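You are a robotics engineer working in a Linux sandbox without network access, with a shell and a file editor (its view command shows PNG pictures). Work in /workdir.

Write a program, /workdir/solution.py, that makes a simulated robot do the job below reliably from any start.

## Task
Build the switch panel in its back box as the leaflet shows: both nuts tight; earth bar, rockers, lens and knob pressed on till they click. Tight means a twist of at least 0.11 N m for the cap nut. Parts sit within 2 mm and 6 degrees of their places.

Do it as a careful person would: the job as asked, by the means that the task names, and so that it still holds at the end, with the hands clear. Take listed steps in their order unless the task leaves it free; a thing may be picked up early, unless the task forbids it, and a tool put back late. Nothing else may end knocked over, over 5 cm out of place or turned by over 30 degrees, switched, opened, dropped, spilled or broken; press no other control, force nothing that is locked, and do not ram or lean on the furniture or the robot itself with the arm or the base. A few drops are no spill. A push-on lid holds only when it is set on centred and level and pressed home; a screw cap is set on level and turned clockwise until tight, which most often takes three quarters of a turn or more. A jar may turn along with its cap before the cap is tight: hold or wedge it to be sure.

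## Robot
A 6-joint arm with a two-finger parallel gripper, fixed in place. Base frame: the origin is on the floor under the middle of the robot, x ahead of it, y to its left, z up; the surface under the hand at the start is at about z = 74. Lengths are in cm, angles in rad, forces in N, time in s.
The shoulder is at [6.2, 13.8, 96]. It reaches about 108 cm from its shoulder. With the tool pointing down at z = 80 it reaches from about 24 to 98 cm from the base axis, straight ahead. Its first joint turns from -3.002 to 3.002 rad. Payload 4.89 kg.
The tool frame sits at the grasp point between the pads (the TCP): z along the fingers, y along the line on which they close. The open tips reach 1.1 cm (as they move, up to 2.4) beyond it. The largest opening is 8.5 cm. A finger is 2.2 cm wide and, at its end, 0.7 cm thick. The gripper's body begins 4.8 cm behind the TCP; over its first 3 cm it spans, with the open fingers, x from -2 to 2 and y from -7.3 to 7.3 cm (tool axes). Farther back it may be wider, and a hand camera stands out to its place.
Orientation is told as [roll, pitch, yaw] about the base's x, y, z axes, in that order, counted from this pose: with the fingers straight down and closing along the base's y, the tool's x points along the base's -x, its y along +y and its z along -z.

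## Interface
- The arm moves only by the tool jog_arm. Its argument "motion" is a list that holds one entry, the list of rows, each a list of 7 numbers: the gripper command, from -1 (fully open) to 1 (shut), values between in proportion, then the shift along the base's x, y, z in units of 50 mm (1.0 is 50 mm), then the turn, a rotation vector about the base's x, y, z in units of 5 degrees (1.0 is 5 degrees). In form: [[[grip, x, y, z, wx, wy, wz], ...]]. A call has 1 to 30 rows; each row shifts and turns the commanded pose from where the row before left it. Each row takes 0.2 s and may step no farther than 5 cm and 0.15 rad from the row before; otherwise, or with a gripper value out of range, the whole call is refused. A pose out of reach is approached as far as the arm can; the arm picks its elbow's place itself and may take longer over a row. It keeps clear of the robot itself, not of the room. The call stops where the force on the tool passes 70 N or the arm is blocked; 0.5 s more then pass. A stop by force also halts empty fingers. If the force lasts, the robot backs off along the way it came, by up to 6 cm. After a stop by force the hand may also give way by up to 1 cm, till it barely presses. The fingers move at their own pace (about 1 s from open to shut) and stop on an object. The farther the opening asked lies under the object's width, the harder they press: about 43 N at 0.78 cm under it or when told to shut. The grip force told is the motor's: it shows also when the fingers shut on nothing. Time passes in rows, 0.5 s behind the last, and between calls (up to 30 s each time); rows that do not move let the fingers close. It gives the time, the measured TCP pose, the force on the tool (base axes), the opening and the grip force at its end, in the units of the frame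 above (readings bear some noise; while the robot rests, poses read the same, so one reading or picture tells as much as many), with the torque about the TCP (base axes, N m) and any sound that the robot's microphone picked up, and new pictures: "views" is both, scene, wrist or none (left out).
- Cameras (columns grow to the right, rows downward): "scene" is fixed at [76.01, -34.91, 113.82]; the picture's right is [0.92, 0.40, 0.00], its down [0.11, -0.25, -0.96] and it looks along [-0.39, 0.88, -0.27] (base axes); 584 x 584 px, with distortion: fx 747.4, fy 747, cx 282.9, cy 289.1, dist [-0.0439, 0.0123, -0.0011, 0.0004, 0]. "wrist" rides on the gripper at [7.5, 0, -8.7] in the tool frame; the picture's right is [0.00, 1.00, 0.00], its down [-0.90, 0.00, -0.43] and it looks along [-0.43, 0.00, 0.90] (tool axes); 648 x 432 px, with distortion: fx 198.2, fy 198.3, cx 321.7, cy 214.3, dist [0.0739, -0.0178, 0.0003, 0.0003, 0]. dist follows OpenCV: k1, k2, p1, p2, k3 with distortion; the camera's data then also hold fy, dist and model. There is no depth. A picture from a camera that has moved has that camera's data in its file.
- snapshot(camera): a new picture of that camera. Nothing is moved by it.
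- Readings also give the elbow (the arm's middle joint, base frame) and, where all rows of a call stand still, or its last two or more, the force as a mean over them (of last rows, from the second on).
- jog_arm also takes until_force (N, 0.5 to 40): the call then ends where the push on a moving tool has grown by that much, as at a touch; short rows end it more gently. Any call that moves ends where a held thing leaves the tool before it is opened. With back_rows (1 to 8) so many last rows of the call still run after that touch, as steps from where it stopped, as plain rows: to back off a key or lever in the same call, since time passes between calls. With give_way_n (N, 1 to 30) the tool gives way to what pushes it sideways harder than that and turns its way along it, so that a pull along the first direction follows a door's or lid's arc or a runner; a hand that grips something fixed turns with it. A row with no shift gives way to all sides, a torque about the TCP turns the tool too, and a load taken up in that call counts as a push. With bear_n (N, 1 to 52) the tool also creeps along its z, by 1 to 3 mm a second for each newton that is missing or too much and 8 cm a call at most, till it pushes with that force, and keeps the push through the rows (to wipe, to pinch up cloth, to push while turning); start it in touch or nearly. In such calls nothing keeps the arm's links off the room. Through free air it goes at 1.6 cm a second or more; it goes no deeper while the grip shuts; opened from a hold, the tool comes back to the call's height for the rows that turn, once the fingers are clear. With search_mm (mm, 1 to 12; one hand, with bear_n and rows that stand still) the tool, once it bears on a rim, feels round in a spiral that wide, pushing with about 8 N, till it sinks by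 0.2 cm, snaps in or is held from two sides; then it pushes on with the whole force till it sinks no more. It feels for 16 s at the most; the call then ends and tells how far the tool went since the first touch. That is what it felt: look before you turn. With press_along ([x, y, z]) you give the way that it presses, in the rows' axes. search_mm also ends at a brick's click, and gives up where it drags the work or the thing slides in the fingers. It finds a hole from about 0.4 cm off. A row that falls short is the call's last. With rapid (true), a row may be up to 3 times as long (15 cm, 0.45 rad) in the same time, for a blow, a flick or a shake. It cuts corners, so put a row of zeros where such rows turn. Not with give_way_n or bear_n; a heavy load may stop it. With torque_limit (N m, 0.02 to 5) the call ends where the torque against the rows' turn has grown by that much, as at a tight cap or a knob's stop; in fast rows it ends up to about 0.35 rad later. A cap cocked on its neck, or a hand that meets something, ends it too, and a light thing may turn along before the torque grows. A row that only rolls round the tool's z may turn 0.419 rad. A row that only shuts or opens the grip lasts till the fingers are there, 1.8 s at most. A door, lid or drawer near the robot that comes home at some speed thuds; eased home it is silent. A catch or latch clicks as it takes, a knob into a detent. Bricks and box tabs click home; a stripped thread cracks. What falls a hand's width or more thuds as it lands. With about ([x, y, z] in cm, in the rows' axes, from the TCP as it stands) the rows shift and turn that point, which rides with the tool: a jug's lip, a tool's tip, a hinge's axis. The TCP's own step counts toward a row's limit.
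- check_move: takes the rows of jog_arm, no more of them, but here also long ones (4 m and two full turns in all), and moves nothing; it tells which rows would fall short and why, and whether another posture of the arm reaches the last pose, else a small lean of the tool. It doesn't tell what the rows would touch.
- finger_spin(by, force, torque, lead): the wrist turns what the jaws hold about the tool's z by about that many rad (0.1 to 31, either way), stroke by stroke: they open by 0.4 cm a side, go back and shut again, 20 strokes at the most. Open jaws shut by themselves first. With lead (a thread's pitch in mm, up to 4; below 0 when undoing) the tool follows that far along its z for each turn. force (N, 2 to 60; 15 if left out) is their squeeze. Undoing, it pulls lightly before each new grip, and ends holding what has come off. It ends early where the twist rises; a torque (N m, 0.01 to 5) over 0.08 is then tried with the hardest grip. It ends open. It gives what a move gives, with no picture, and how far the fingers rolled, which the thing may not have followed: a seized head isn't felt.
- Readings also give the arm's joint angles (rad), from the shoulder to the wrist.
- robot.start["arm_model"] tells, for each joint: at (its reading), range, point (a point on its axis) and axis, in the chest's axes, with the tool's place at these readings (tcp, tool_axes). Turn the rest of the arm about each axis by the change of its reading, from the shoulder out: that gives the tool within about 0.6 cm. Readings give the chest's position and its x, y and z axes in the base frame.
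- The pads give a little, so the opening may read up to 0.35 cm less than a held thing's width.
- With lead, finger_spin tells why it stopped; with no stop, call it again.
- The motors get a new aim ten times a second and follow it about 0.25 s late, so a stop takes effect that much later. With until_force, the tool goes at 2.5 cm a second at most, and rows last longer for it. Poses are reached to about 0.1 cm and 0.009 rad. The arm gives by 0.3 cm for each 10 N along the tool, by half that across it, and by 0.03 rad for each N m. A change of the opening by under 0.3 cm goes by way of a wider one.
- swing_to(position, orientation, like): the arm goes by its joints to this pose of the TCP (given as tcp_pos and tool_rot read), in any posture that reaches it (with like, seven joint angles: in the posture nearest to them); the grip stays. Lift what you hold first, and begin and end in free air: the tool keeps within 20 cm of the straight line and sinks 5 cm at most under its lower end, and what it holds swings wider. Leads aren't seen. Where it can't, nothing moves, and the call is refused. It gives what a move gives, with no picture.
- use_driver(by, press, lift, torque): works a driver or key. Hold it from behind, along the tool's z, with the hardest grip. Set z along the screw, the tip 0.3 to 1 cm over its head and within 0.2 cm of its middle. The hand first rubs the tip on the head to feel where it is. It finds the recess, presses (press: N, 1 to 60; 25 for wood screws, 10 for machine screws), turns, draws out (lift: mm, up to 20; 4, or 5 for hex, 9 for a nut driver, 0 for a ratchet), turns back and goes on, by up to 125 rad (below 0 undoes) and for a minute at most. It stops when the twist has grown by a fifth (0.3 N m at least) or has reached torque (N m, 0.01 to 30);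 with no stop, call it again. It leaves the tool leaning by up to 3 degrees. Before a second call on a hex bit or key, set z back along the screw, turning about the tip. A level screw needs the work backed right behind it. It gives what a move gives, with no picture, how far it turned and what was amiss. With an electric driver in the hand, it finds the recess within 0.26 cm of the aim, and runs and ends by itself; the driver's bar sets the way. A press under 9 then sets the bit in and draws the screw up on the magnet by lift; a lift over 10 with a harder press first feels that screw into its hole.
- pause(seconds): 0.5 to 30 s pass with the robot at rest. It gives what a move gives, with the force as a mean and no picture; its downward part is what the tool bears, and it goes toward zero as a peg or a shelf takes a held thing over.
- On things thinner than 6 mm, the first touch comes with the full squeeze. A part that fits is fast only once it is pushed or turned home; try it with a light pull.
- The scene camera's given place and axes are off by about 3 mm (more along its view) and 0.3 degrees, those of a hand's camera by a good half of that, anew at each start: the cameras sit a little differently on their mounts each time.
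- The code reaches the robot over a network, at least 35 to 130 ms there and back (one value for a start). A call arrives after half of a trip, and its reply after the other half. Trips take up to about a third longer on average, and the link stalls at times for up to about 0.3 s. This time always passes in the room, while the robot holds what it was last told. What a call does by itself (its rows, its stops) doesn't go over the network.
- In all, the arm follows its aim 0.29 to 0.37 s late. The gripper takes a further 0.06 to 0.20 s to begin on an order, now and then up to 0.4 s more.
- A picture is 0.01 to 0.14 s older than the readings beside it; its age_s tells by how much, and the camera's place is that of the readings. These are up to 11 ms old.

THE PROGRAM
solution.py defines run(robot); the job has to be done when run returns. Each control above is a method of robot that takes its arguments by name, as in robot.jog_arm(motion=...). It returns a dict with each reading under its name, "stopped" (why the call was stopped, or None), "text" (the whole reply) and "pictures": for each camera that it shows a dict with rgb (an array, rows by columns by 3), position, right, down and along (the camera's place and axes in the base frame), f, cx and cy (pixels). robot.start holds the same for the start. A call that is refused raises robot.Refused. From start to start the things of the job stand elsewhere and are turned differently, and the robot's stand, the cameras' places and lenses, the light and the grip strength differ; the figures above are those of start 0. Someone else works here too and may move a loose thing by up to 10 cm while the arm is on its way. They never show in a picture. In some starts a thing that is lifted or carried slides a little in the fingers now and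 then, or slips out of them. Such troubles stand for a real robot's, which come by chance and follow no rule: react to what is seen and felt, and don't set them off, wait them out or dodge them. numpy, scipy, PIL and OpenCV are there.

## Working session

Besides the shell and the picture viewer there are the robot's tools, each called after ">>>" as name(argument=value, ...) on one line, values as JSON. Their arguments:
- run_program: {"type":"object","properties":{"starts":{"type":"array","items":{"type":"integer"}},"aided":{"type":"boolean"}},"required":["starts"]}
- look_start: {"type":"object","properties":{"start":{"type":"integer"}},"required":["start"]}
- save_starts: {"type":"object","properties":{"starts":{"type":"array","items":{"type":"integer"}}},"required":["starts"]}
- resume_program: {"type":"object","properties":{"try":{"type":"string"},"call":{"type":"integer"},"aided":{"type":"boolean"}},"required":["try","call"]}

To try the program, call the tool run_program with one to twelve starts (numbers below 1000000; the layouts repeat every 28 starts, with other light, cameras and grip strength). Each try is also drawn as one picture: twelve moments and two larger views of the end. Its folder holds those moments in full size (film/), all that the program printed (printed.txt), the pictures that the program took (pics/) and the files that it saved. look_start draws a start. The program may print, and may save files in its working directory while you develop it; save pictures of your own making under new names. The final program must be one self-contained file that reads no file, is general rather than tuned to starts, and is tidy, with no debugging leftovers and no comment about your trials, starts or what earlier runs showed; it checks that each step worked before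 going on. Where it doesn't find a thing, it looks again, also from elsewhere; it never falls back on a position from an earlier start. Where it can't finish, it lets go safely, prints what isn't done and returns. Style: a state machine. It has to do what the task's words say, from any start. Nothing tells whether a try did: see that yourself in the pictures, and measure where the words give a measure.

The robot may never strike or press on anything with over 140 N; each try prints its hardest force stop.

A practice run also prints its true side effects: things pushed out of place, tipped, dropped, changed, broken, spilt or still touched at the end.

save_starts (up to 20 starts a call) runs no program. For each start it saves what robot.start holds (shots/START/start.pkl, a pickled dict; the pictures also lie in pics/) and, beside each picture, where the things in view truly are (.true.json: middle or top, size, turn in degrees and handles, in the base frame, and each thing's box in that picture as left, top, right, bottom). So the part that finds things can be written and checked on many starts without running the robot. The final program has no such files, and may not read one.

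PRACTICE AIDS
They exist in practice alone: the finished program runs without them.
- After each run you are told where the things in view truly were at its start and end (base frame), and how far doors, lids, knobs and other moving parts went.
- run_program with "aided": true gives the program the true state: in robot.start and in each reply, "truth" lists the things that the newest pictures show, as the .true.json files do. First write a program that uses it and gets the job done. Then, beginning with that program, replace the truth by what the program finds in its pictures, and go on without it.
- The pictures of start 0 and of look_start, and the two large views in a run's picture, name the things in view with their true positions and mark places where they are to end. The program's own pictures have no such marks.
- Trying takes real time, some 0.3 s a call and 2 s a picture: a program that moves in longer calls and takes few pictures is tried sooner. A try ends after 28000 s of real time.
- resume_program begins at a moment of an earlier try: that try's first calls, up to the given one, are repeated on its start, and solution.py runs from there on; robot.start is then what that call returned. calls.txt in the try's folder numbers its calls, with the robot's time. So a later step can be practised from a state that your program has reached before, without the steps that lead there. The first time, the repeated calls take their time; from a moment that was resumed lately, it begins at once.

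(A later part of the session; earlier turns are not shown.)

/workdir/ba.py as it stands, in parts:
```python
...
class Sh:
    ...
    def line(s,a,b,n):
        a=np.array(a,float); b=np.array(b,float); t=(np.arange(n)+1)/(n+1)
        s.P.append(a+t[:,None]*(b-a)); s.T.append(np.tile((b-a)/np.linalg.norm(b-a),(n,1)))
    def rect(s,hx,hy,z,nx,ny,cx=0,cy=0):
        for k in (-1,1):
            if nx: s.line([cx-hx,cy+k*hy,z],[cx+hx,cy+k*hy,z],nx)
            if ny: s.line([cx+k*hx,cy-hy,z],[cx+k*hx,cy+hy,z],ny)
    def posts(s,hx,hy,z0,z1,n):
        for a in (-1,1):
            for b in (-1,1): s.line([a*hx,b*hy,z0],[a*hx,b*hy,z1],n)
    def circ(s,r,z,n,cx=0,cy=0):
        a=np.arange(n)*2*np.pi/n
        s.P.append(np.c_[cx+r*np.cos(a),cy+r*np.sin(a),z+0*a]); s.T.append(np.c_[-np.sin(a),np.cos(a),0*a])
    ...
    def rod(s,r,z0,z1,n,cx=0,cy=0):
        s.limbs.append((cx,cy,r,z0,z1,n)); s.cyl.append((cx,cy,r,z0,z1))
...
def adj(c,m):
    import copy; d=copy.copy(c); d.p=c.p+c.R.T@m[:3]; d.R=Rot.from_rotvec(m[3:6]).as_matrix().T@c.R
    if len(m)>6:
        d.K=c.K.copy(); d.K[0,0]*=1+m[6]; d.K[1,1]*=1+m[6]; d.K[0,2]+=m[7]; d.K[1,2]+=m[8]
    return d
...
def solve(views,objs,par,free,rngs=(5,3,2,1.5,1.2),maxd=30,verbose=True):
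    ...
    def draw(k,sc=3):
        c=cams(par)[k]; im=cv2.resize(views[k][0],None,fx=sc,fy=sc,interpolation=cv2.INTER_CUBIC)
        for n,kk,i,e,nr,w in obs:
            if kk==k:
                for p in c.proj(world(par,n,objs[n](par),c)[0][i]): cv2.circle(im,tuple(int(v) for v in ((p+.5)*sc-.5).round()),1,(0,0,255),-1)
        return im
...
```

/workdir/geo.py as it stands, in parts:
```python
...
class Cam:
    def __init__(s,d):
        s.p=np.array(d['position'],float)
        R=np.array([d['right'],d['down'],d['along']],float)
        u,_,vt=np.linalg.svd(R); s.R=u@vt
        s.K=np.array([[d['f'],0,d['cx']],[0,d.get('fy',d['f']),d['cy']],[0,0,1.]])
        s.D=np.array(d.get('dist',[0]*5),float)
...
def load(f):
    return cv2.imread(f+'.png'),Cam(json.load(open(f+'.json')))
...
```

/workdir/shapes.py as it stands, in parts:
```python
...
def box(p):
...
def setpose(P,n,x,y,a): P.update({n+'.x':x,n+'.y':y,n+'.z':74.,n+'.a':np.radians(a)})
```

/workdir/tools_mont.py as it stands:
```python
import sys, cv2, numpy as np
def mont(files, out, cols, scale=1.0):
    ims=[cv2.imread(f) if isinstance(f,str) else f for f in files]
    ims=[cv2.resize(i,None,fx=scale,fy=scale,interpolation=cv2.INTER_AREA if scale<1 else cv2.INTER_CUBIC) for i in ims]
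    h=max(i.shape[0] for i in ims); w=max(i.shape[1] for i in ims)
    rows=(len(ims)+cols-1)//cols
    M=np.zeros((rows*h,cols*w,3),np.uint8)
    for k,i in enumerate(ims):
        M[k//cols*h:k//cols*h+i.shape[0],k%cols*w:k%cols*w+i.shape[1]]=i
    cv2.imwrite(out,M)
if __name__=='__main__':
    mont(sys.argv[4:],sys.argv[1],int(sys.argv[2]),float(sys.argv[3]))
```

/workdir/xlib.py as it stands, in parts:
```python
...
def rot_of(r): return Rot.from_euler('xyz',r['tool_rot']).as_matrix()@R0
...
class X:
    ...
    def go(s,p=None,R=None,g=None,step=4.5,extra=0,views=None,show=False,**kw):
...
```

View /workdir/tmp/m.png

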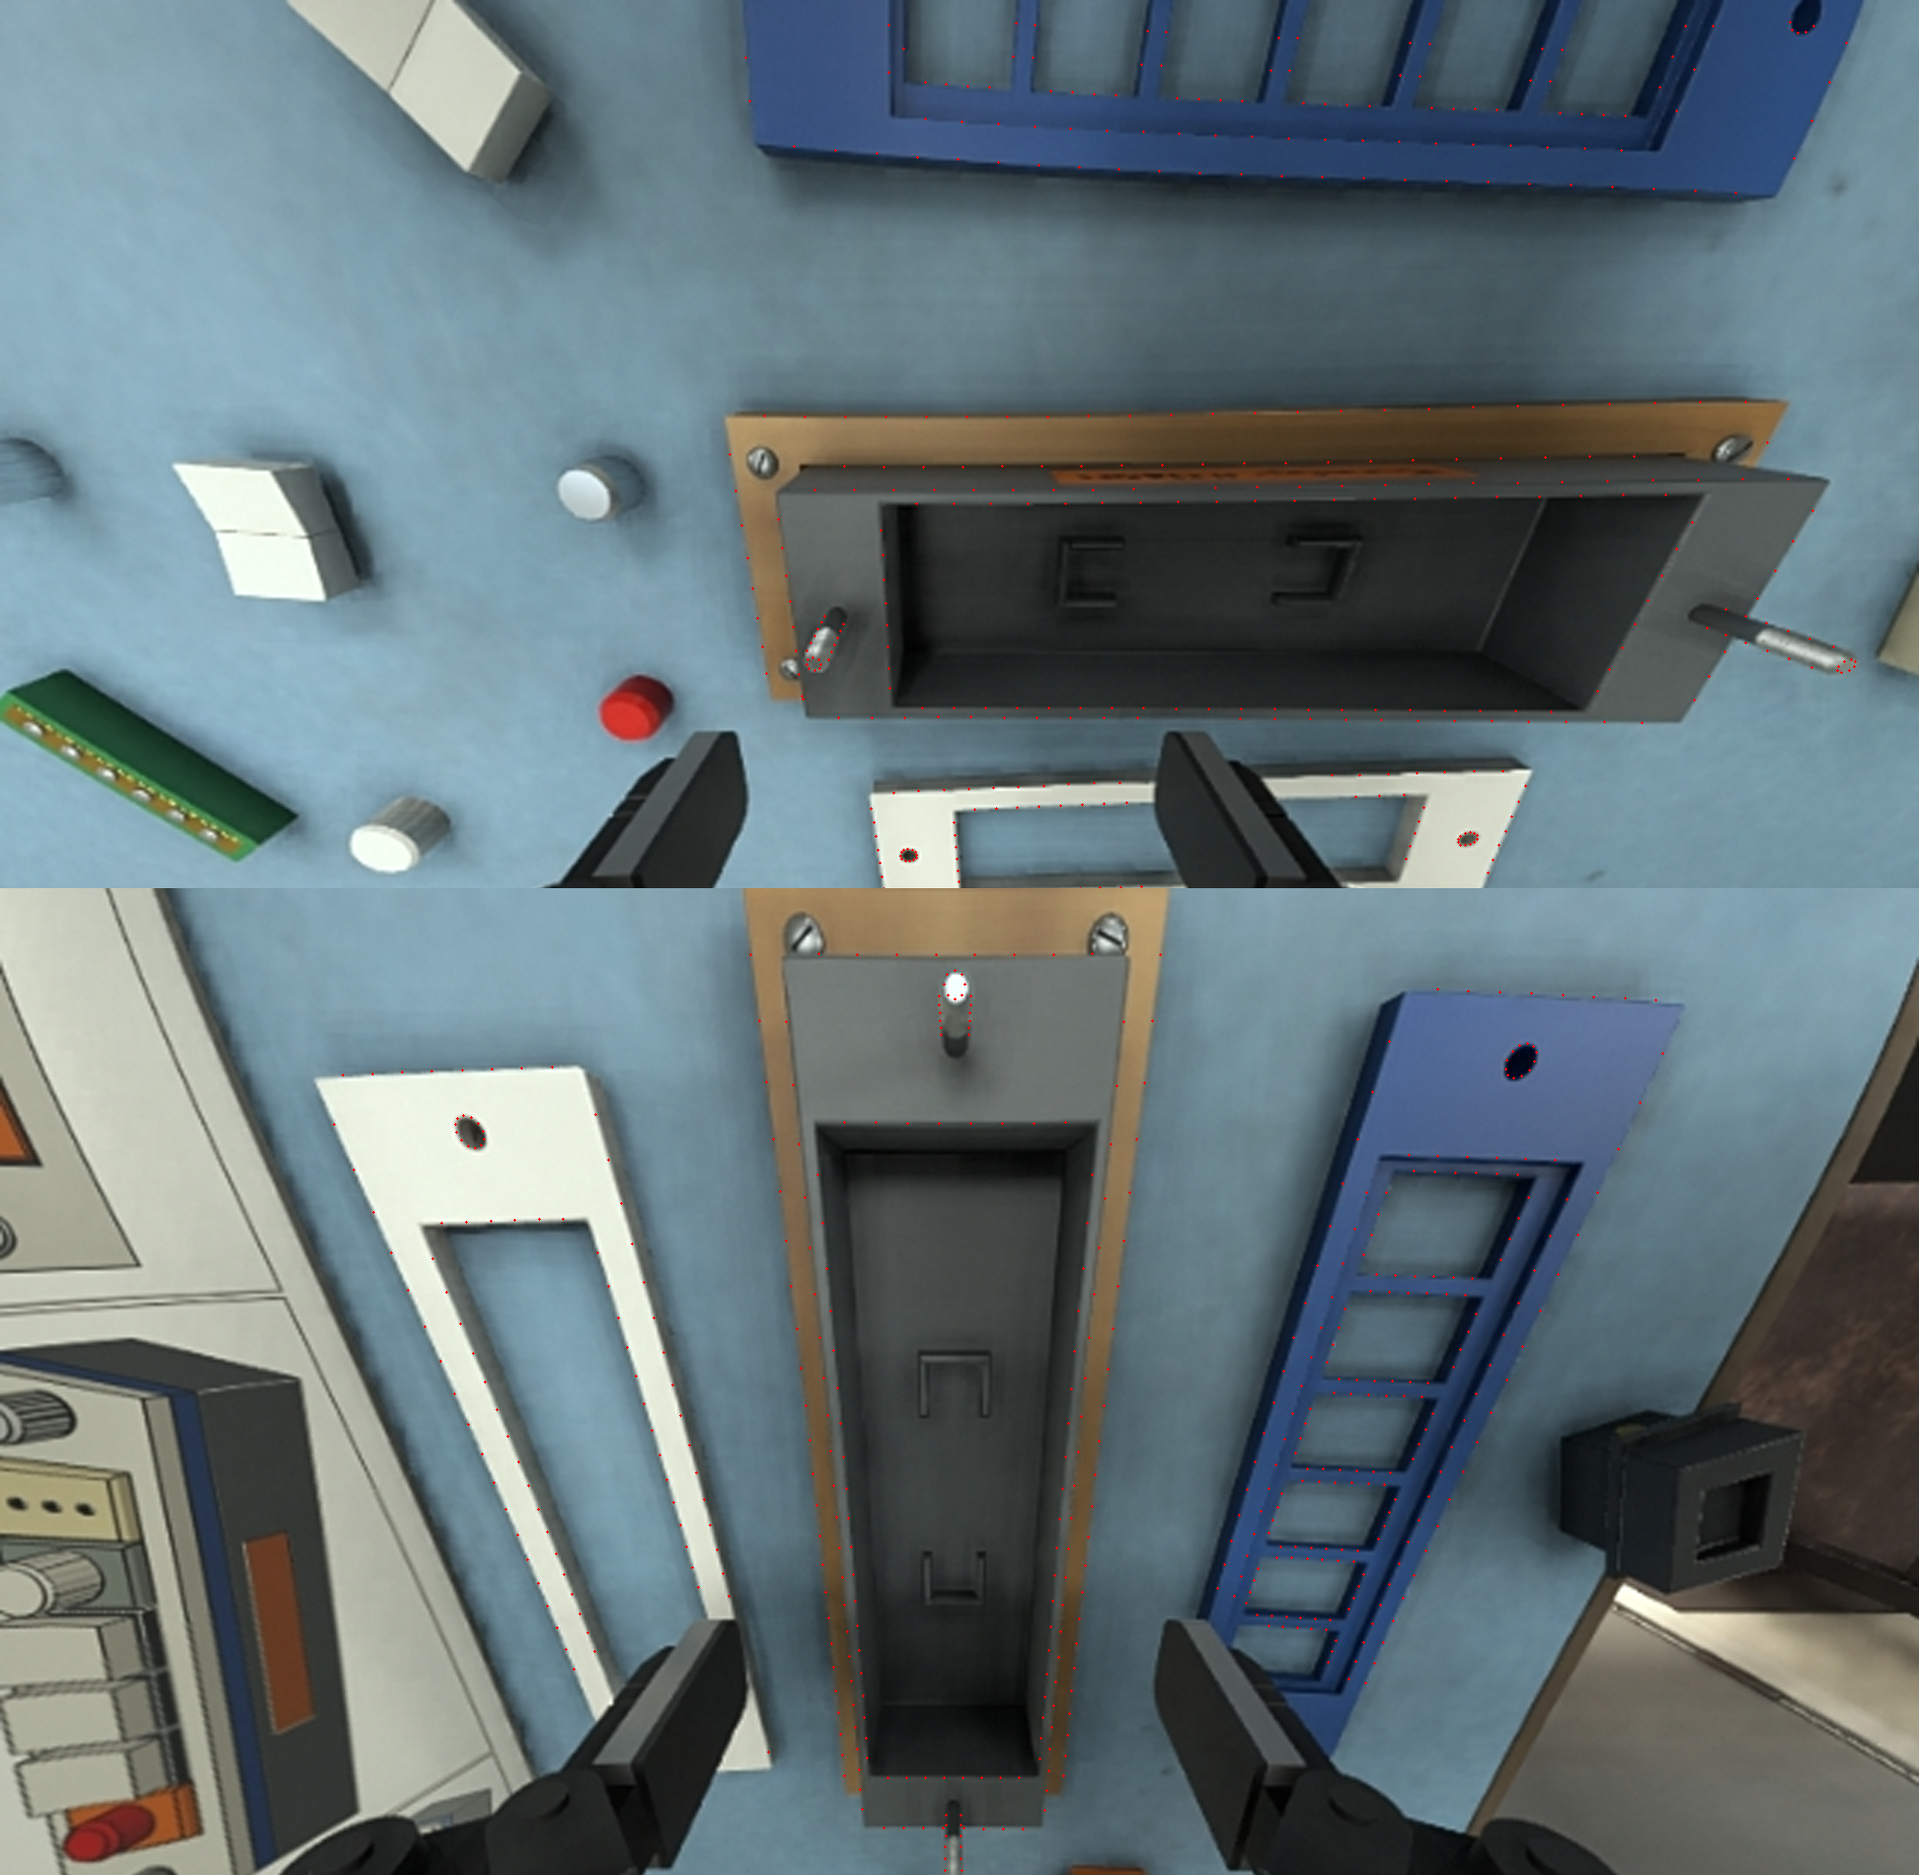

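```bash
cd /workdir; cat > tmp/b2.py <<'E'
import sys; sys.path.insert(0,'.')
from shapes import *
import pickle
ks=(54,55,57,58,59,61,62,64,65,66,68,69,70,72,73,74,77,78,81,82,83,87)
V=[load('runs/006_start0/pics/%03d_wrist'%k) for k in ks]
P=pickle.load(open('tmp/P.pkl','rb')); P.update(fz=1.5,kx=3.8,ky=.85,kz=1.9)
O=dict(box=box,grid=grid,cover=cover)
pose=[n+'.'+k for n in O for k in 'xya']; m=['m%d'%i for i in range(6)]
P,draw,*_=solve(V,O,P,pose+m+['m6','m7','m8'],rngs=(1.5,1.2))
for k,v in zip(ks,V):
    print(k,end=' '); Q,*_=solve([v],O,P,m,rngs=(1.5,),verbose=False)
    c0=adj(v[1],np.array([P['m%d'%i] for i in range(9)])); c1=adj(v[1],np.array([Q['m%d'%i] for i in range(9)]))
    X=np.array([39.28,64.7,77]); print('      shift at box',np.round(c0.R.T@(c1.R@(X-c1.p)-c0.R@(X-c0.p)),3))
E
time python3 tmp/b2.py | sed 's/([0-9.]*)//g' | grep -v '^[0-9][0-9] m0'
```

```text
1.5 9869 0.2074707969537449
1.2 9808 0.2044813318892365
box.x 39.288, box.y 64.705, box.a -44.994, grid.x 31.221, grid.y 56.413, grid.a -48.191, cover.x 45.867, cover.y 72.821, cover.a -41.559, m0 0.058, m1 -0.180, m2 -0.057, m3 -0.054, m4 -0.137, m5 -0.054, m6 0.000, m7 -0.445, m8 -0.351
      shift at box [-0.015 -0.014  0.009]
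      shift at box [-0.003 -0.014  0.004]
      shift at box [-0.016  0.012 -0.028]
      shift at box [-0.024  0.025 -0.014]
      shift at box [-0.024  0.017 -0.012]
      shift at box [ 0.002 -0.009 -0.029]
      shift at box [ 0.011 -0.021 -0.006]
      shift at box [-0.011  0.003  0.013]
      shift at box [-0.017 -0.002  0.014]
      shift at box [-0.009  0.017 -0.026]
      shift at box [ 0.011 -0.001  0.015]
      shift at box [ 0.007 -0.005  0.012]
      shift at box [0.006 0.003 0.001]
      shift at box [-0.013  0.01   0.007]
      shift at box [0.012 0.024 0.004]
      shift at box [ 0.017 -0.017  0.002]
      shift at box [-0.004  0.016 -0.002]
      shift at box [ 0.003  0.004 -0.005]
      shift at box [-0.025  0.006  0.005]
      shift at box [-0.007  0.006  0.007]
      shift at box [ 0.011 -0.003 -0.014]
      shift at box [-0.001  0.003 -0.019]
real	0m19.741s
user	0m19.760s
sys	0m0.612s
```

```bash
cd /workdir; sed -i "s/s.K=np.array(\[\[d\['f'\],0,d\['cx'\]\],\[0,d.get('fy',d\['f'\]),d\['cy'\]\]/s.K=np.array([[d['f'],0,d['cx']-.5],[0,d.get('fy',d['f']),d['cy']-.5]/" geo.py; grep -n "s.K=" geo.py
cat >> shapes.py <<'E'
def module(p):
    s=Sh(); s.rect(p['hx'],p['hy'],p['hz'],7,10); s.posts(p['hx'],p['hy'],p['z2'],p['hz'],4); s.box(p['hx'],p['hy'],p['z2']-.1,p['hz'])
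    s.rect(p['hx'],p['fy'],p['z2'],7,0); s.rect(p['hx'],p['fy'],p['z1'],7,10); s.box(p['hx'],p['fy'],p['z1'],p['z2'])
    s.rect(p['lx'],p['ly'],0,6,8); s.posts(p['lx'],p['ly'],0,p['z1'],5); s.box(p['lx'],p['ly'],0,p['z1'])
    return s
def switch(p): s=module(p); s.rect(p['qx'],p['qy'],p['hz'],4,6); return s
def lamp(p): s=module(p); s.rod(p['br'],p['hz'],p['bz1'],3); s.circ(p['br'],p['hz'],14); s.circ(p['br2'],p['bz2'],14); return s
def dimmer(p): s=module(p); s.rod(p['dr'],p['hz'],p['dz'],4); s.circ(p['dr'],p['hz'],10); return s
def outlet(p):
    s=module(p)
    for k in (-1,0,1): s.circ(p['or'],p['hz'],8,0,k*p['oyy'])
    return s
def rocker(p):
    s=Sh(); x,y=p['rx'],p['ry']; s.rect(x,y,p['rz'],7,0); s.rect(x,y,p['rz0'],7,10); s.posts(x,y,p['rz0'],p['rz'],3); s.box(x,y,p['rz0'],p['rzm']); s.box(p['ux'],p['uy'],0,p['rz0'])
    s.rect(p['ux'],p['uy'],0,4,6); s.posts(p['ux'],p['uy'],0,p['rz0'],2)
    for a in (-1,1):
        for b in (-1,1): s.line([a*x,b*y,p['rz']],[a*x,0,p['rzm']],5)
    return s
def rnd(n):
    def f(p):
        s=Sh(); s.rod(p[n+'r'],0,p[n+'z1'],4); s.circ(p[n+'r'],0,20); s.circ(p[n+'r'],p[n+'z1'],20); s.circ(p[n+'r2'],p[n+'z2'],20); s.cyl.append((0,0,p[n+'r2'],0,p[n+'z2'])); return s
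    return f
def bar(p):
    s=Sh(); s.rect(p['ex'],p['ey'],p['ez'],16,4); s.rect(p['ex'],p['ey'],0,16,4); s.posts(p['ex'],p['ey'],0,p['ez'],4); s.box(p['ex'],p['ey'],0,p['ez']); s.rect(p['ex2'],p['ey2'],p['ez'],14,2); return s
P1=dict(hx=1.25,hy=1.92,hz=3.4,z1=1.7,z2=2.0,fy=2.2,lx=1.03,ly=1.58,qx=.65,qy=1.1,br=.6,bz1=3.95,br2=.4,bz2=4.2,dr=.25,dz=4.4,oyy=.95,rx=1.1,ry=1.7,rz=1.45,rzm=1.25,rz0=.5,ux=.6,uy=1.05,
 nr=.75,nz1=1.4,nr2=.6,nz2=1.6,lr=.9,lz1=1.05,lr2=.7,lz2=1.3,kr=1.,kz1=1.4,kr2=.9,kz2=1.5,ex=3.6,ey=.65,ez=1.3,ex2=3.35,ey2=.35); P1['or']=.22
E
cat > tmp/b3.py <<'E'
import sys; sys.path.insert(0,'.')
from shapes import *
from tools_mont import mont
import pickle
V=[load(f[:-4]) for f in sorted(glob.glob('runs/006_start0/pics/*_wrist.png'))[10:]+sorted(glob.glob('runs/005_start0/pics/*_wrist.png'))[12:]]
P=pickle.load(open('tmp/P.pkl','rb')); P.update(P1); P.update(m0=.058,m1=-.18,m2=-.057,m3=-.054/57.3,m4=-.137/57.3,m5=-.054/57.3,m6=0,m7=0.05,m8=.15)
T=json.load(open('shots/0/pics/000_scene.true.json'))['things']
B={'switch module':switch,'lamp module':lamp,'outlet module':outlet,'dimmer module':dimmer,'rocker':rocker,'cap nut':rnd('n'),'lamp lens':rnd('l'),'dimmer knob':rnd('k'),'earth bar':bar}
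ims=[]
for grp,dims in ((['switch module','lamp module','outlet module','dimmer module'],'hx hy hz z1 z2 fy lx ly qx qy br br2 bz2 dr oyy or'),(['rocker'],'rx ry rz rzm rz0 ux uy'),(['cap nut','lamp lens','dimmer knob'],'nr nz1 nr2 nz2 lr lz1 lr2 lz2 kr kz1 kr2 kz2'),(['earth bar'],'ex ey ez ex2 ey2')):
    O={}
    for i,t in enumerate(T):
        if t['name'] in grp: n=t['name'][:4]+str(i); O[n]=B[t['name']]; setpose(P,n,*t['centre'][:2],t['yaw'])
    pose=[n+'.'+k for n in O for k in ('xy' if 'cap nut' in grp else 'xya')]
    P,draw,obs,*_=solve(V,O,P,pose+dims.split(),rngs=(3,2,1.5,1.2),maxd=17,verbose=False)
    for n in list(O)[:5]:
        best=sorted([(np.linalg.norm(V[k][1].p-[P[n+'.x'],P[n+'.y'],75])+V[k][1].R[2,2]*-10,k,e.mean(0)) for nn,k,i,e,*_ in obs if nn==n and len(i)>20],key=lambda a:a[0])[:1]
        for d,k,e in best: ims.append(cv2.getRectSubPix(draw(k,4),(400,400),tuple(e*4)))
mont(ims,'tmp/m.png',5)
pickle.dump(P,open('tmp/P1.pkl','wb'))
E
time python3 tmp/b3.py | sed 's/([0-9.]*)//g'
```

```text
7:        s.K=np.array([[d['f'],0,d['cx']-.5],[0,d.get('fy',d['f']),d['cy']-.5],[0,0,1.]])
lamp1.x 21.156, lamp1.y 73.473, lamp1.a 133.574, swit2.x 14.110, swit2.y 67.817, swit2.a -123.032, swit3.x 16.562, swit3.y 79.164, swit3.a -47.919, swit4.x 26.059, swit4.y 51.292, swit4.a 68.072, dimm5.x 30.435, dimm5.y 96.983, dimm5.a -171.332, outl6.x 25.454, outl6.y 80.550, outl6.a -33.831, hx 1.230, hy 1.864, hz 3.405, z1 1.860, z2 1.866, fy 2.211, lx 1.012, ly 1.596, qx 0.677, qy 1.087, br 0.583, br2 0.410, bz2 4.282, dr 0.296, oyy 0.954, or 0.201
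rock11.x 41.773, rock11.y 38.452, rock11.a 75.691, rock12.x 55.947, rock12.y 46.574, rock12.a -49.310, rock13.x 43.852, rock13.y 45.201, rock13.a -1.218, rx 1.096, ry 1.687, rz 1.458, rzm 1.256, rz0 0.439, ux 0.409, uy 1.028
cap 9.x 59.383, cap 9.y 41.096, cap 10.x 49.118, cap 10.y 51.738, lamp14.x 54.655, lamp14.y 56.091, dimm15.x 64.313, dimm15.y 53.339, nr 0.741, nz1 1.410, nr2 0.604, nz2 1.628, lr 0.891, lz1 1.040, lr2 0.694, lz2 1.299, kr 0.994, kz1 1.353, kr2 0.880, kz2 1.521
eart8.x 66.788, eart8.y 46.804, eart8.a -99.267, ex 3.594, ey 0.630, ez 1.426, ex2 3.302, ey2 0.353
real	0m56.447s
user	1m3.296s
sys	0m1.324s
```

View /workdir/tmp/m.png

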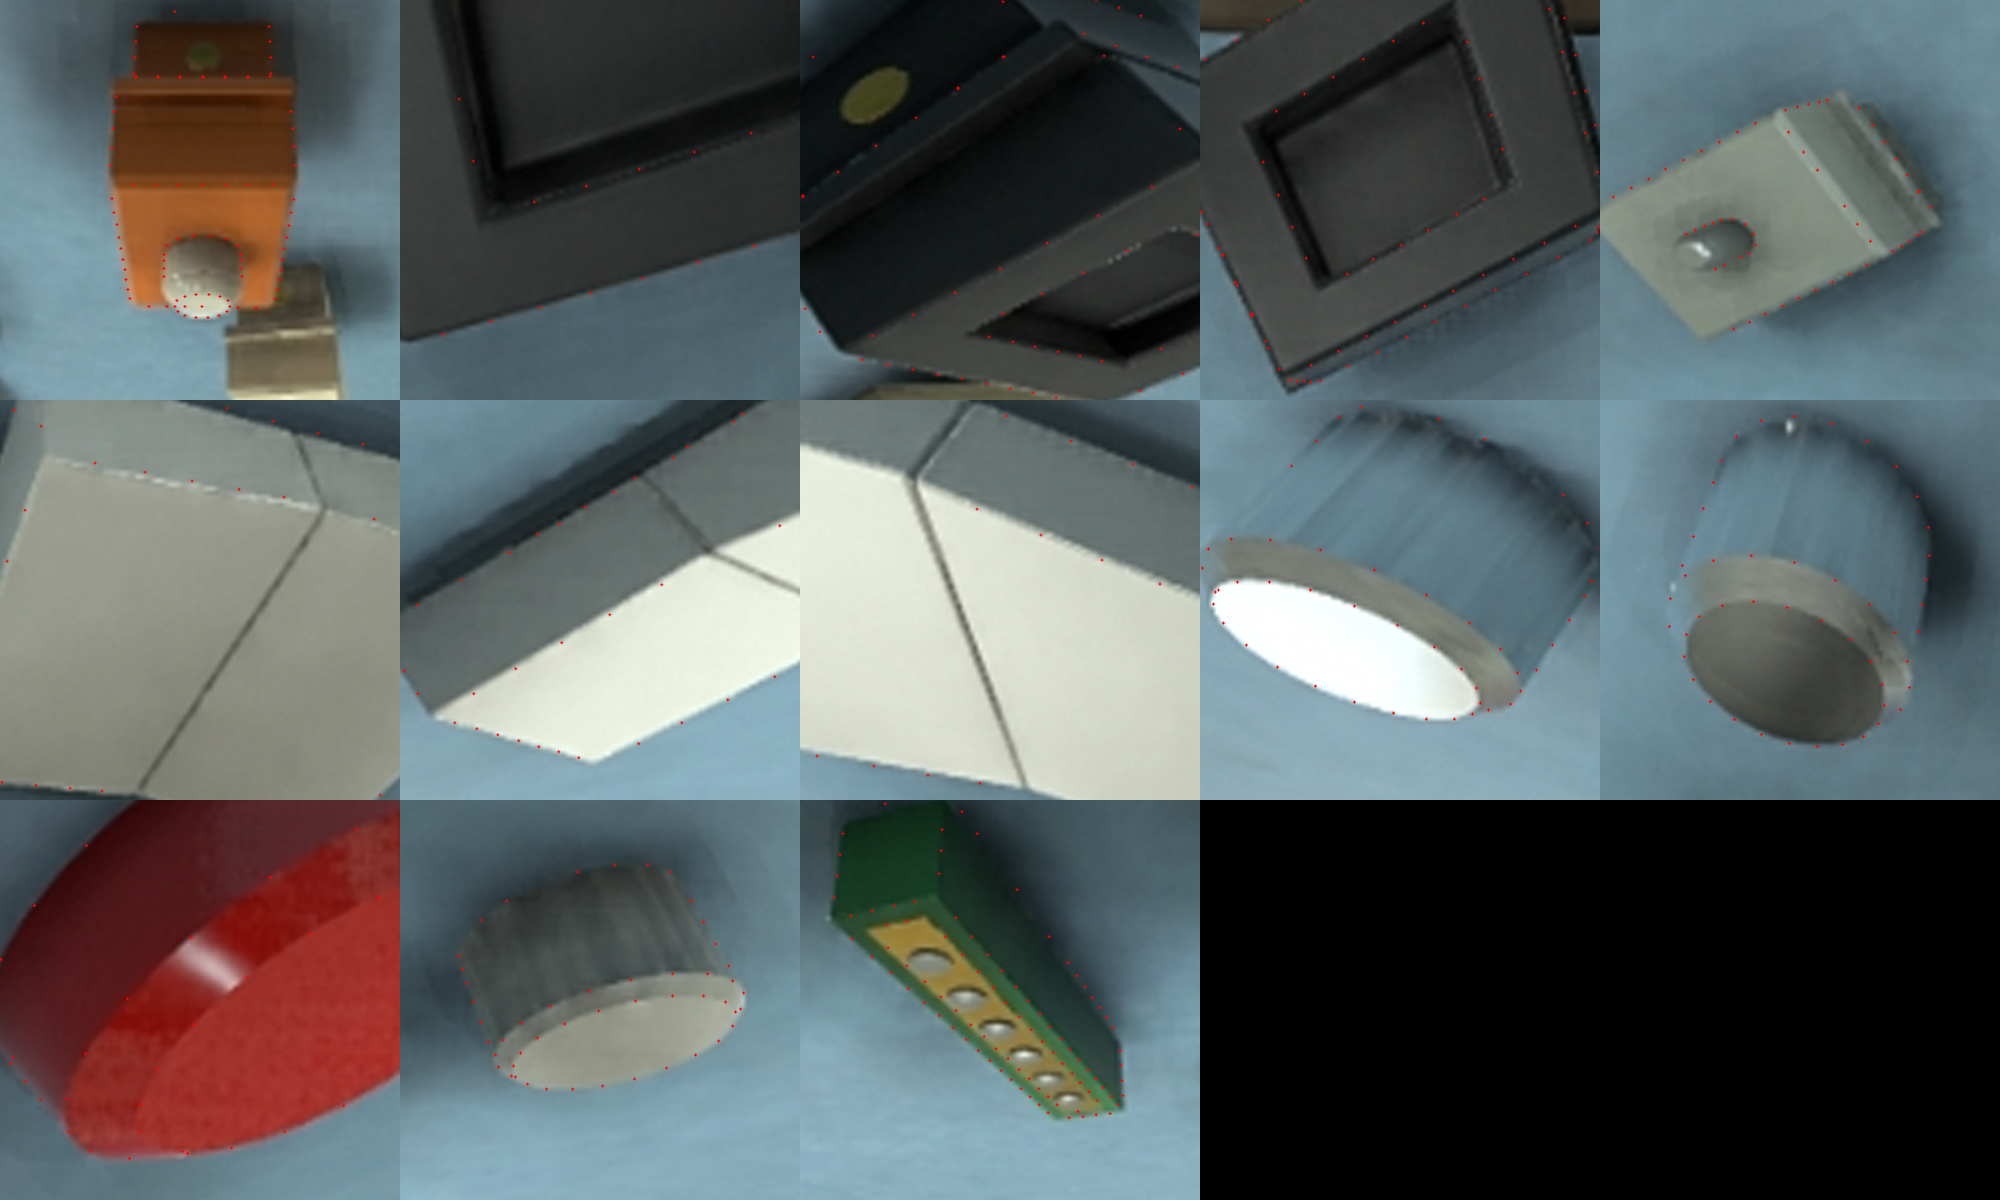

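```bash
cd /workdir; cat >> xlib.py <<'E'
def tip(w): return 1.1-4.355+np.sqrt(5.715**2-(w/2-.55)**2)
def G(w): return float(np.clip(1-2*w/8.5,-1,1))
def brief(r):
    skip=('joint','elbow','chest','pictures')
    print('   |',' | '.join(l for l in r['text'].split('\n') if not l.startswith(skip)))
class Y(X):
    def fine(s,p,R,tol=.035,views=None):
        p=np.array(p,float)
        for k in range(6):
            e=p-s.r['tcp_pos']; dR=R@rot_of(s.r).T
            if np.linalg.norm(e[:2])<tol and abs(e[2])<.1 and Rot.from_matrix(dR).magnitude()<.0045: break
            s.go(s.p+e,dR@s.R)
        if views: s.rb.snapshot(camera=views)
    def raw(s,rows,**kw):
        s.r=s.rb.jog_arm(motion=[[[float(v) for v in r] for r in rows]],**kw); print('raw',kw); brief(s.r)
        s.p=np.array(s.r['tcp_pos']); s.R=rot_of(s.r); return s.r
    def down(s,d,f,step=.1):
        n=int(np.ceil(d/step)); return s.raw([[s.g,0,0,-d/n/5,0,0,0]]*n,until_force=f)
    def pick(s,xy,yaw,w,tipz,pre=1.6):
        z=74+tipz+tip(w)
        s.go([s.p[0],s.p[1],87]); s.go([*xy,87],pose(yaw),g=G(w+pre)); s.go([*xy,z+1.5]); s.fine([*xy,z],pose(yaw))
        s.go(g=1,extra=3); brief(s.r); s.off=s.r['tcp_pos'][2]-74; s.w=w
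        s.go([*xy,87],views='wrist')
    def over(s,xy,yaw,z):
        s.go([*xy,87],pose(yaw)); s.go([*xy,74+z+s.off+.5]); s.fine([*xy,74+z+s.off],pose(yaw),views='wrist')
    def free(s,pre=1.0):
        print('   part z',s.r['tcp_pos'][2]-74-s.off)
        s.go(g=G(s.w+pre),extra=2); s.go([s.p[0],s.p[1],85],views='wrist')
    def seat(s,d,f=6,bear=None):
        s.down(d,f); print('   touch z',s.r['tcp_pos'][2]-74-s.off)
        for b in bear or []:
            s.raw([[s.g,0,0,0,0,0,0]]*8,bear_n=b); print('   bear z',s.r['tcp_pos'][2]-74-s.off)
E
cat > x1.py <<'E'
def run(robot):
    x=Y(robot)
    u=np.array([.7071,-.7071]); c=np.array([39.288,64.705])
    x.pick([66.788,46.804],-99.27+180,1.3,.35)
    x.over(c,135,2.4); x.seat(1.5,4,[8,15,25]); x.free(.6)
    x.pick([31.221,56.413],-48.19+180,5.8,.15)
    x.over(c,135,6.9); x.seat(3,4,[8]); x.free()
    x.pick([26.059,51.292],68.07,3.8,2.3)
    x.over(c-u*3.9,135,5.2); x.seat(2.8,4,[8,15]); x.free()
    x.pick([16.562,79.164],-47.92+180,3.8,2.3)
    x.over(c-u*1.3,135,5.2); x.seat(2.8,4,[8]); x.free()
    x.pick([14.11,67.817],-123.03+180,3.8,2.3)
    x.over(c+u*1.3,135,5.2); x.seat(2.8,4,[8]); x.free()
    x.pick([21.156,73.473],133.57,3.8,2.3)
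    x.over(c-u*6.5,135,5.2); x.seat(2.8,4,[8]); x.free()
    x.pick([25.454,80.55],-33.83+180,3.8,2.3)
    x.over(c+u*6.5,135,5.2); x.seat(2.8,4,[8]); x.free()
    x.pick([45.867,72.821],-41.56+180,5.8,.15)
    x.over(c,135,7.3); x.seat(3,4,[8]); x.free()
    x.pick([49.118,51.738],135,1.5,.5)
    x.over(c+u*9.6,135,6.9); x.seat(1.5,3,[5])
    for k in range(3):
        r=robot.finger_spin(by=12,force=15,torque=.16,lead=1.0); brief(r); x.r=r
    x.p=np.array(r['tcp_pos']); x.R=rot_of(r)
    x.free()
    x.pick([43.852,45.201],-1.2,3.4,.6)
    x.over(c-u*3.9,135,6.7); x.seat(1.2,4,[8,15,25]); x.free()
    x.pick([54.655,56.091],135,1.8,.3)
    x.over(c-u*6.5,135,7.6); x.seat(1.8,4,[8,15,25]); x.free()
E
cat xlib.py x1.py > solution.py
```

```text
(no output)
```

>>> run_program(starts=[0], aided=true)

```text
start 0: the program ran to its end; ended at 501 s after 271 calls; force stops 0; side effects: none; picture: runs/007_start0/film.png
truly, at the start (base frame, cm): module grid middle [31.2, 56.4, 74.4], turned -48.0 degrees; lamp module middle [21.1, 73.5, 76.1], turned 133.0 degrees; switch module middle [14.1, 67.8, 75.7], turned -123.0 degrees; switch module middle [16.5, 79.2, 75.7], turned -48.0 degrees; switch module middle [26.0, 51.3, 75.7], turned 67.0 degrees; dimmer module middle [30.4, 96.9, 76.2], turned -171.0 degrees; outlet module middle [25.4, 80.5, 75.7], turned -34.0 degrees; cover plate middle [45.8, 72.8, 74.4], turned -42.0 degrees; earth bar middle [66.7, 46.8, 74.7], turned -99.0 degrees; cap nut middle [59.3, 41.1, 74.8], turned 54.0 degrees; cap nut middle [49.1, 51.7, 74.8], turned 91.0 degrees; rocker middle [41.7, 38.5, 74.7], turned 76.0 degrees; rocker middle [55.9, 46.6, 74.7], turned -49.0 degrees; rocker middle [43.8,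 45.2, 74.7], turned -1.0 degrees; lamp lens middle [54.6, 56.1, 74.6], turned 163.0 degrees; dimmer knob middle [64.2, 53.3, 74.7], turned 70.0 degrees
truly, at the end (base frame, cm): module grid middle [39.3, 64.7, 78.4], turned -45.0 degrees; lamp module middle [34.7, 69.4, 78.8], turned 135.0 degrees; switch module middle [40.2, 63.8, 78.4], turned -46.0 degrees; switch module middle [38.4, 65.6, 78.4], turned -45.0 degrees; switch module middle [36.5, 67.5, 78.4], turned 135.0 degrees; dimmer module middle [30.4, 96.9, 76.2], turned -171.0 degrees; outlet module middle [43.8, 60.1, 78.4], turned -45.0 degrees; cover plate middle [39.3, 64.8, 79.2], turned -45.0 degrees; earth bar middle [39.3, 64.7, 75.5], turned -45.0 degrees; cap nut middle [59.3, 41.1, 74.8], turned 54.0 degrees; cap nut middle [46.1, 57.9, 80.4], turned -164.0 degrees; rocker middle [41.7, 38.5, 74.7], turned 76.0 degrees; rocker middle [55.9, 46.6, 74.7], turned -49.0 degrees; rocker middle [36.5, 67.5, 80.4], turned 135.0 degrees; lamp lens middle [34.7, 69.4, 80.8], turned 162.0 degrees; dimmer knob middle [64.2, 53.3, 74.7], turned 70.0 degrees
37 84.28] err [-0.07 -0.08  0.16] [-0.004, 0.002, 2.356] F [0.0, 0.2, -0.2] w 1.81 42.7 t 482.4
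go [34.77 69.38 84.27] err [-0.06  0.02  0.19] [0.003, -0.002, 2.356] F [0.4, 0.6, -0.5] w 1.81 42.8 t 483.2
go [34.75 69.28 84.24] err [-0.09 -0.08  0.2 ] [0.003, -0.002, 2.356] F [0.2, 0.3, -0.1] w 1.81 42.3 t 484.1
go [34.78 69.39 84.23] err [-0.18 -0.09  0.22] [-0.005, 0.002, 2.356] F [0.5, 0.8, -0.4] w 1.81 42.7 t 485.0
go [34.87 69.39 84.21] err [-0.11 -0.12  0.12] [-0.005, 0.002, 2.356] F [0.3, 0.1, 0.6] w 1.81 43.0 t 485.8
go [34.8  69.42 84.31] err [-0.06 -0.03  0.14] [0.004, -0.002, 2.356] F [-1.0, -0.6, 0.4] w 1.81 42.7 t 486.7
raw {'until_force': 4}
   | t: 491.1 | tcp_pos: [34.73, 69.33, 82.94] | tool_rot: [0.004, -0.002, 2.356] | ft_force: [-0.2, 1.3, 0.7] | wrist_torque: [0.01, 0.01, 0.01] | width: 1.81 | grasp_force: 43.1 | heard: snap | stopped in row 18: the force on the tool changed by as much as was asked; the commanded pose now lies on the row's line, as far along as the tool got
   touch z 6.109999999999999
raw {'bear_n': 8}
   | t: 493.4 | tcp_pos: [34.71, 69.33, 82.93] | tool_rot: [0.002, -0.002, 2.356] | ft_force: [-0.8, -2.6, 8.7] | mean force: [-0.5, -1.38, 7.6] | wrist_torque: [-0.04, 0.02, -0.01] | width: 1.81 | grasp_force: 43.0
   bear z 6.1000000000000085
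raw {'bear_n': 15}
   | t: 495.6 | tcp_pos: [34.72, 69.35, 82.93] | tool_rot: [0.002, -0.002, 2.356] | ft_force: [-1.7, -3.5, 15.4] | mean force: [-1.16, -2.9, 14.41] | wrist_torque: [-0.12, 0.05, 0.02] | width: 1.81 | grasp_force: 43.0
   bear z 6.1000000000000085
raw {'bear_n': 25}
   | t: 497.9 | tcp_pos: [34.72, 69.37, 82.92] | tool_rot: [-0.002, 0.0, 2.356] | ft_force: [-1.7, -5.0, 25.8] | mean force: [-1.07, -4.49, 23.62] | wrist_torque: [-0.13, 0.11, 0.0] | width: 1.81 | grasp_force: 42.9
   bear z 6.090000000000003
   part z 6.090000000000003
go [34.72 69.37 82.92] err [-0.01 -0.01  0.02] [-0.002, -0.001, 2.356] F [1.1, 0.3, 0.0] w 2.75 0.1 t 500.4
STOP None t: 501.2
tcp_pos: [34.63, 69.33, 83.77]
tool_rot: [0.005, -0.003, 2.356]
ft_force: [0.3, -0.4, -0.4]
wrist_torque: [0.0, -0.01, 0.01]
width: 2.75
grasp_force: 0.0
joint angles: [0.998, 0.764, 0.0, 1.302, 2.061, 1.566, -1.358]
elbow: [21.4, 25.18, 127.02]
joints allow a turn about the tool's z of: [4.363, -1.571]
chest position: [-0.0, -0.01, 96.0]
chest axes: [[1.0, 0.0, 0.0], [0.0, 1.0, 0.0], [0.0, 0.0, 1.0]]
go [34.72 69.37 85.  ] err [-0.09 -0.04 -1.23] [0.005, -0.003, 2.356] F [0.3, -0.4, -0.4] w 2.75 0.0 t 501.2
```

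```bash
cd /workdir; grep -E '^   |^raw|^STOP' runs/007_start0/printed.txt | sed 's/tool_rot: \[[^]]*\] | //; s/wrist_torque/tq/; s/the commanded pose now lies.*//; s/the force on the tool changed by as much as was asked/F/; s/grasp_force/gf/; s/tcp_pos: //; s/ft_force: //; s/\(\.[0-9][0-9]\)[0-9]*/\1/g' | cut -c1-420 | head -120; grep -A14 'STOP' runs/007_start0/printed.txt | grep -vE '^(go|raw|  |t:|tcp|tool|ft_|wrist|width|grasp|joint|elbow|chest)' | sort | uniq -c
```

```text
   | t: 12.6 | [66.76, 46.84, 76.9] | [-0.2, 0.6, 0.0] | mean force: [-0.16, 0.31, -0.02] | tq: [-0.01, 0.02, -0.01] | width: 1.26 | gf: 43.2
raw {'until_force': 4}
   | t: 23.4 | [39.15, 64.66, 77.81] | [-0.1, 0.5, 1.7] | tq: [0.05, 0.0, -0.04] | width: 1.26 | gf: 42.6
   touch z 0.90
raw {'bear_n': 8}
   | t: 25.7 | [39.15, 64.71, 77.72] | [-1.5, -0.5, 8.0] | mean force: [-0.82, -0.92, 6.86] | tq: [0.03, 0.03, 0.0] | width: 1.26 | gf: 42.9 | heard: snap
   bear z 0.81
raw {'bear_n': 15}
   | t: 27.9 | [39.16, 64.72, 77.72] | [-2.8, -3.6, 14.7] | mean force: [-1.89, -2.79, 14.09] | tq: [-0.01, 0.04, 0.0] | width: 1.26 | gf: 42.9
   bear z 0.81
raw {'bear_n': 25}
   | t: 30.2 | [39.18, 64.75, 77.71] | [-3.7, -6.4, 24.4] | mean force: [-4.09, -5.54, 23.82] | tq: [-0.09, 0.1, 0.02] | width: 1.26 | gf: 43.0
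   bear z 0.80
   part z 0.80
STOP None t: 33.5
   | t: 44.1 | [31.28, 56.35, 76.09] | [-0.7, 0.1, 0.5] | mean force: [0.04, 0.02, 0.29] | tq: [-0.12, -0.02, 0.01] | width: 5.77 | gf: 41.9
raw {'until_force': 4}
   | t: 59.3 | [39.39, 64.69, 80.1] | [-0.4, -0.3, 2.7] | tq: [-0.1, 0.06, 0.06] | width: 5.77 | gf: 42.3
   touch z 4.00
raw {'bear_n': 8}
   | t: 61.6 | [39.38, 64.7, 80.09] | [-0.8, -1.5, 5.5] | mean force: [-0.88, -1.02, 6.68] | tq: [-0.07, 0.21, 0.02] | width: 5.77 | gf: 42.4
   bear z 4.0
   part z 4.0
   | t: 76.2 | [26.07, 51.17, 78.59] | [1.2, -0.8, 1.4] | mean force: [0.23, 0.15, 0.4] | tq: [0.04, 0.01, -0.03] | width: 3.86 | gf: 42.7
raw {'until_force': 4}
   | t: 92.3 | [36.52, 67.49, 81.31] | [-0.2, -0.5, 0.1] | tq: [0.02, 0.03, 0.01] | width: 3.82 | gf: 42.5 | stopped in row 28: F; 
   touch z 2.71
raw {'bear_n': 8}
   | t: 94.6 | [36.51, 67.48, 81.3] | [1.4, -0.6, 7.8] | mean force: [1.23, -0.21, 7.02] | tq: [-0.07, 0.11, -0.02] | width: 3.82 | gf: 42.9
   bear z 2.70
raw {'bear_n': 15}
   | t: 96.8 | [36.52, 67.51, 81.29] | [0.6, -1.5, 14.8] | mean force: [-0.32, -2.43, 13.78] | tq: [-0.09, 0.25, 0.06] | width: 3.82 | gf: 42.7
   bear z 2.70
   part z 2.70
STOP None t: 99.8
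   | t: 110.9 | [16.53, 79.19, 78.6] | [0.0, -0.2, 0.6] | mean force: [0.04, -0.05, 0.11] | tq: [0.01, 0.01, -0.02] | width: 3.82 | gf: 42.6
raw {'until_force': 4}
   | t: 127.9 | [38.45, 65.58, 81.3] | [-0.5, 0.9, -0.1] | tq: [-0.01, 0.01, -0.01] | width: 3.82 | gf: 42.8 | stopped in row 28: F; 
   touch z 2.70
raw {'bear_n': 8}
   | t: 130.2 | [38.47, 65.6, 81.29] | [0.0, -2.3, 8.4] | mean force: [-0.74, -1.61, 7.11] | tq: [-0.03, 0.13, 0.0] | width: 3.82 | gf: 42.2
   bear z 2.69
   part z 2.69
   | t: 144.9 | [14.08, 67.8, 78.63] | [-0.1, 0.1, -0.6] | mean force: [0.0, 0.0, 0.22] | tq: [-0.01, 0.0, 0.0] | width: 3.83 | gf: 41.3
raw {'until_force': 4}
   | t: 161.0 | [40.17, 63.77, 81.34] | [-0.5, -0.1, 0.6] | tq: [0.02, 0.04, -0.05] | width: 3.83 | gf: 41.3 | stopped in row 28: F; 
   touch z 2.71
raw {'bear_n': 8}
   | t: 163.2 | [40.19, 63.79, 81.33] | [-1.3, -2.5, 8.1] | mean force: [-0.54, -1.89, 7.31] | tq: [0.05, 0.05, 0.03] | width: 3.83 | gf: 41.6
   bear z 2.70
   part z 2.70
   | t: 176.8 | [21.18, 73.49, 78.59] | [-0.3, -0.5, -0.9] | mean force: [0.06, -0.06, 0.11] | tq: [0.01, -0.01, -0.03] | width: 3.79 | gf: 41.3
raw {'until_force': 4}
   | t: 191.7 | [34.77, 69.27, 81.32] | [-0.3, -0.1, 0.6] | tq: [0.03, 0.03, 0.02] | width: 3.79 | gf: 41.5 | stopped in row 28: F; 
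   touch z 2.72
raw {'bear_n': 8}
   | t: 194.0 | [34.78, 69.28, 81.31] | [-0.2, -2.1, 8.6] | mean force: [-0.85, -1.3, 7.15] | tq: [-0.12, 0.1, 0.03] | width: 3.79 | gf: 41.2
   bear z 2.71
   part z 2.71
   | t: 209.0 | [25.41, 80.56, 78.66] | [0.0, -0.7, 0.3] | mean force: [0.28, 0.26, 0.27] | tq: [-0.01, 0.0, -0.01] | width: 3.83 | gf: 43.0
raw {'until_force': 4}
   | t: 224.6 | [43.85, 60.03, 81.36] | [0.1, 0.4, -0.1] | tq: [-0.01, 0.01, -0.02] | width: 3.83 | gf: 42.7 | stopped in row 28: F; 
   touch z 2.70
raw {'bear_n': 8}
   | t: 226.8 | [43.86, 60.04, 81.35] | [-0.7, -1.4, 7.1] | mean force: [-1.17, -0.99, 6.96] | tq: [-0.12, 0.04, 0.03] | width: 3.83 | gf: 42.7
   bear z 2.68
   part z 2.68
   | t: 240.5 | [45.93, 72.82, 76.09] | [-0.2, 1.0, -0.1] | mean force: [0.07, 0.14, 0.14] | tq: [-0.01, 0.04, 0.03] | width: 5.8 | gf: 41.8
raw {'until_force': 4}
   | t: 255.3 | [39.29, 64.64, 80.92] | [-0.1, -0.2, 0.9] | tq: [0.0, -0.06, -0.03] | width: 5.8 | gf: 41.7 | stopped in row 28: F; 
   touch z 4.82
raw {'bear_n': 8}
   | t: 257.5 | [39.31, 64.66, 80.91] | [-1.3, -2.9, 8.6] | mean force: [-0.81, -2.24, 6.89] | tq: [0.16, 0.15, 0.02] | width: 5.8 | gf: 41.9
   bear z 4.81
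   part z 4.81
   | t: 271.3 | [49.15, 51.69, 76.97] | [0.5, 0.0, 0.7] | mean force: [0.02, 0.03, 0.13] | tq: [-0.01, 0.02, 0.01] | width: 1.49 | gf: 42.9
raw {'until_force': 3}
   | t: 282.5 | [46.09, 57.91, 83.08] | [0.7, 0.2, 0.2] | tq: [0.02, 0.04, -0.01] | width: 1.49 | gf: 42.6 | stopped in row 11: F; 
   touch z 6.10
raw {'bear_n': 5}
   | t: 284.7 | [46.1, 57.91, 83.07] | [0.0, -0.8, 5.8] | mean force: [-0.61, -0.7, 4.93] | tq: [-0.08, 0.07, 0.01] | width: 1.49 | gf: 42.7
   bear z 6.09
   | t: 326.0 | [46.12, 58.06, 82.94] | [0.1, -0.2, -0.4] | mean force: [-0.23, -0.12, 0.11] | tq: [-0.03, -0.05, -0.01] | width: 2.29 | gf: 0.0 | fingers rolled: 12.00 | strokes: 5
   | t: 377.9 | [46.03, 57.95, 82.81] | [0.5, 0.0, -0.1] | mean force: [-0.07, -0.16, -0.04] | tq: [0.0, 0.02, 0.0] | width: 2.29 | gf: 0.1 | fingers rolled: 12.00 | strokes: 6
   | t: 428.2 | [46.03, 57.9, 82.72] | [-0.1, -0.2, -0.4] | mean force: [0.06, 0.16, 0.04] | tq: [-0.01, 0.02, 0.01] | width: 2.29 | gf: 0.0 | fingers rolled: 12.00 | strokes: 6
   part z 5.75
   | t: 442.1 | [43.85, 45.21, 76.96] | [-0.7, -0.4, -0.2] | mean force: [-0.12, 0.05, 0.16] | tq: [0.03, -0.01, -0.02] | width: 3.42 | gf: 42.7
raw {'until_force': 4}
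   | t: 456.8 | [36.51, 67.46, 82.69] | [0.7, -0.8, 1.3] | tq: [0.05, -0.07, -0.02] | width: 3.42 | gf: 42.0 | heard: snap | stopped in row 12: F; 
   touch z 5.73
raw {'bear_n': 8}
   | t: 459.0 | [36.52, 67.49, 82.66] | [-0.9, -0.8, 9.2] | mean force: [-1.0, -1.33, 6.97] | tq: [-0.07, -0.09, 0.01] | width: 3.42 | gf: 42.2
   bear z 5.70
raw {'bear_n': 15}
   | t: 461.3 | [36.52, 67.51, 82.68] | [0.1, -1.8, 15.5] | mean force: [-0.46, -1.71, 14.26] | tq: [-0.12, -0.15, 0.0] | width: 3.42 | gf: 42.4
   bear z 5.72
raw {'bear_n': 25}
   | t: 463.5 | [36.53, 67.54, 82.68] | [-1.3, -4.3, 24.1] | mean force: [-1.58, -3.56, 23.42] | tq: [-0.2, -0.07, 0.02] | width: 3.42 | gf: 42.9
   bear z 5.72
   part z 5.72
STOP None t: 466.7
   | t: 477.6 | [54.71, 56.16, 76.83] | [0.5, 0.4, 0.1] | mean force: [0.06, 0.07, 0.29] | tq: [-0.03, 0.01, 0.01] | width: 1.81 | gf: 43.3
raw {'until_force': 4}
   | t: 491.1 | [34.73, 69.33, 82.94] | [-0.2, 1.3, 0.7] | tq: [0.01, 0.01, 0.01] | width: 1.81 | gf: 43.1 | heard: snap | stopped in row 18: F; 
   touch z 6.10
raw {'bear_n': 8}
   | t: 493.4 | [34.71, 69.33, 82.93] | [-0.8, -2.6, 8.7] | mean force: [-0.5, -1.38, 7.6] | tq: [-0.04, 0.02, -0.01] | width: 1.81 | gf: 43.0
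   bear z 6.10
raw {'bear_n': 15}
   | t: 495.6 | [34.72, 69.35, 82.93] | [-1.7, -3.5, 15.4] | mean force: [-1.16, -2.9, 14.41] | tq: [-0.12, 0.05, 0.02] | width: 1.81 | gf: 43.0
   bear z 6.10
raw {'bear_n': 25}
   | t: 497.9 | [34.72, 69.37, 82.92] | [-1.7, -5.0, 25.8] | mean force: [-1.07, -4.49, 23.62] | tq: [-0.13, 0.11, 0.0] | width: 1.81 | gf: 42.9
   bear z 6.09
   part z 6.09
STOP None t: 501.2
      3 --
      1 STOP None t: 33.5
      1 STOP None t: 466.7
      1 STOP None t: 501.2
      1 STOP None t: 99.8
```

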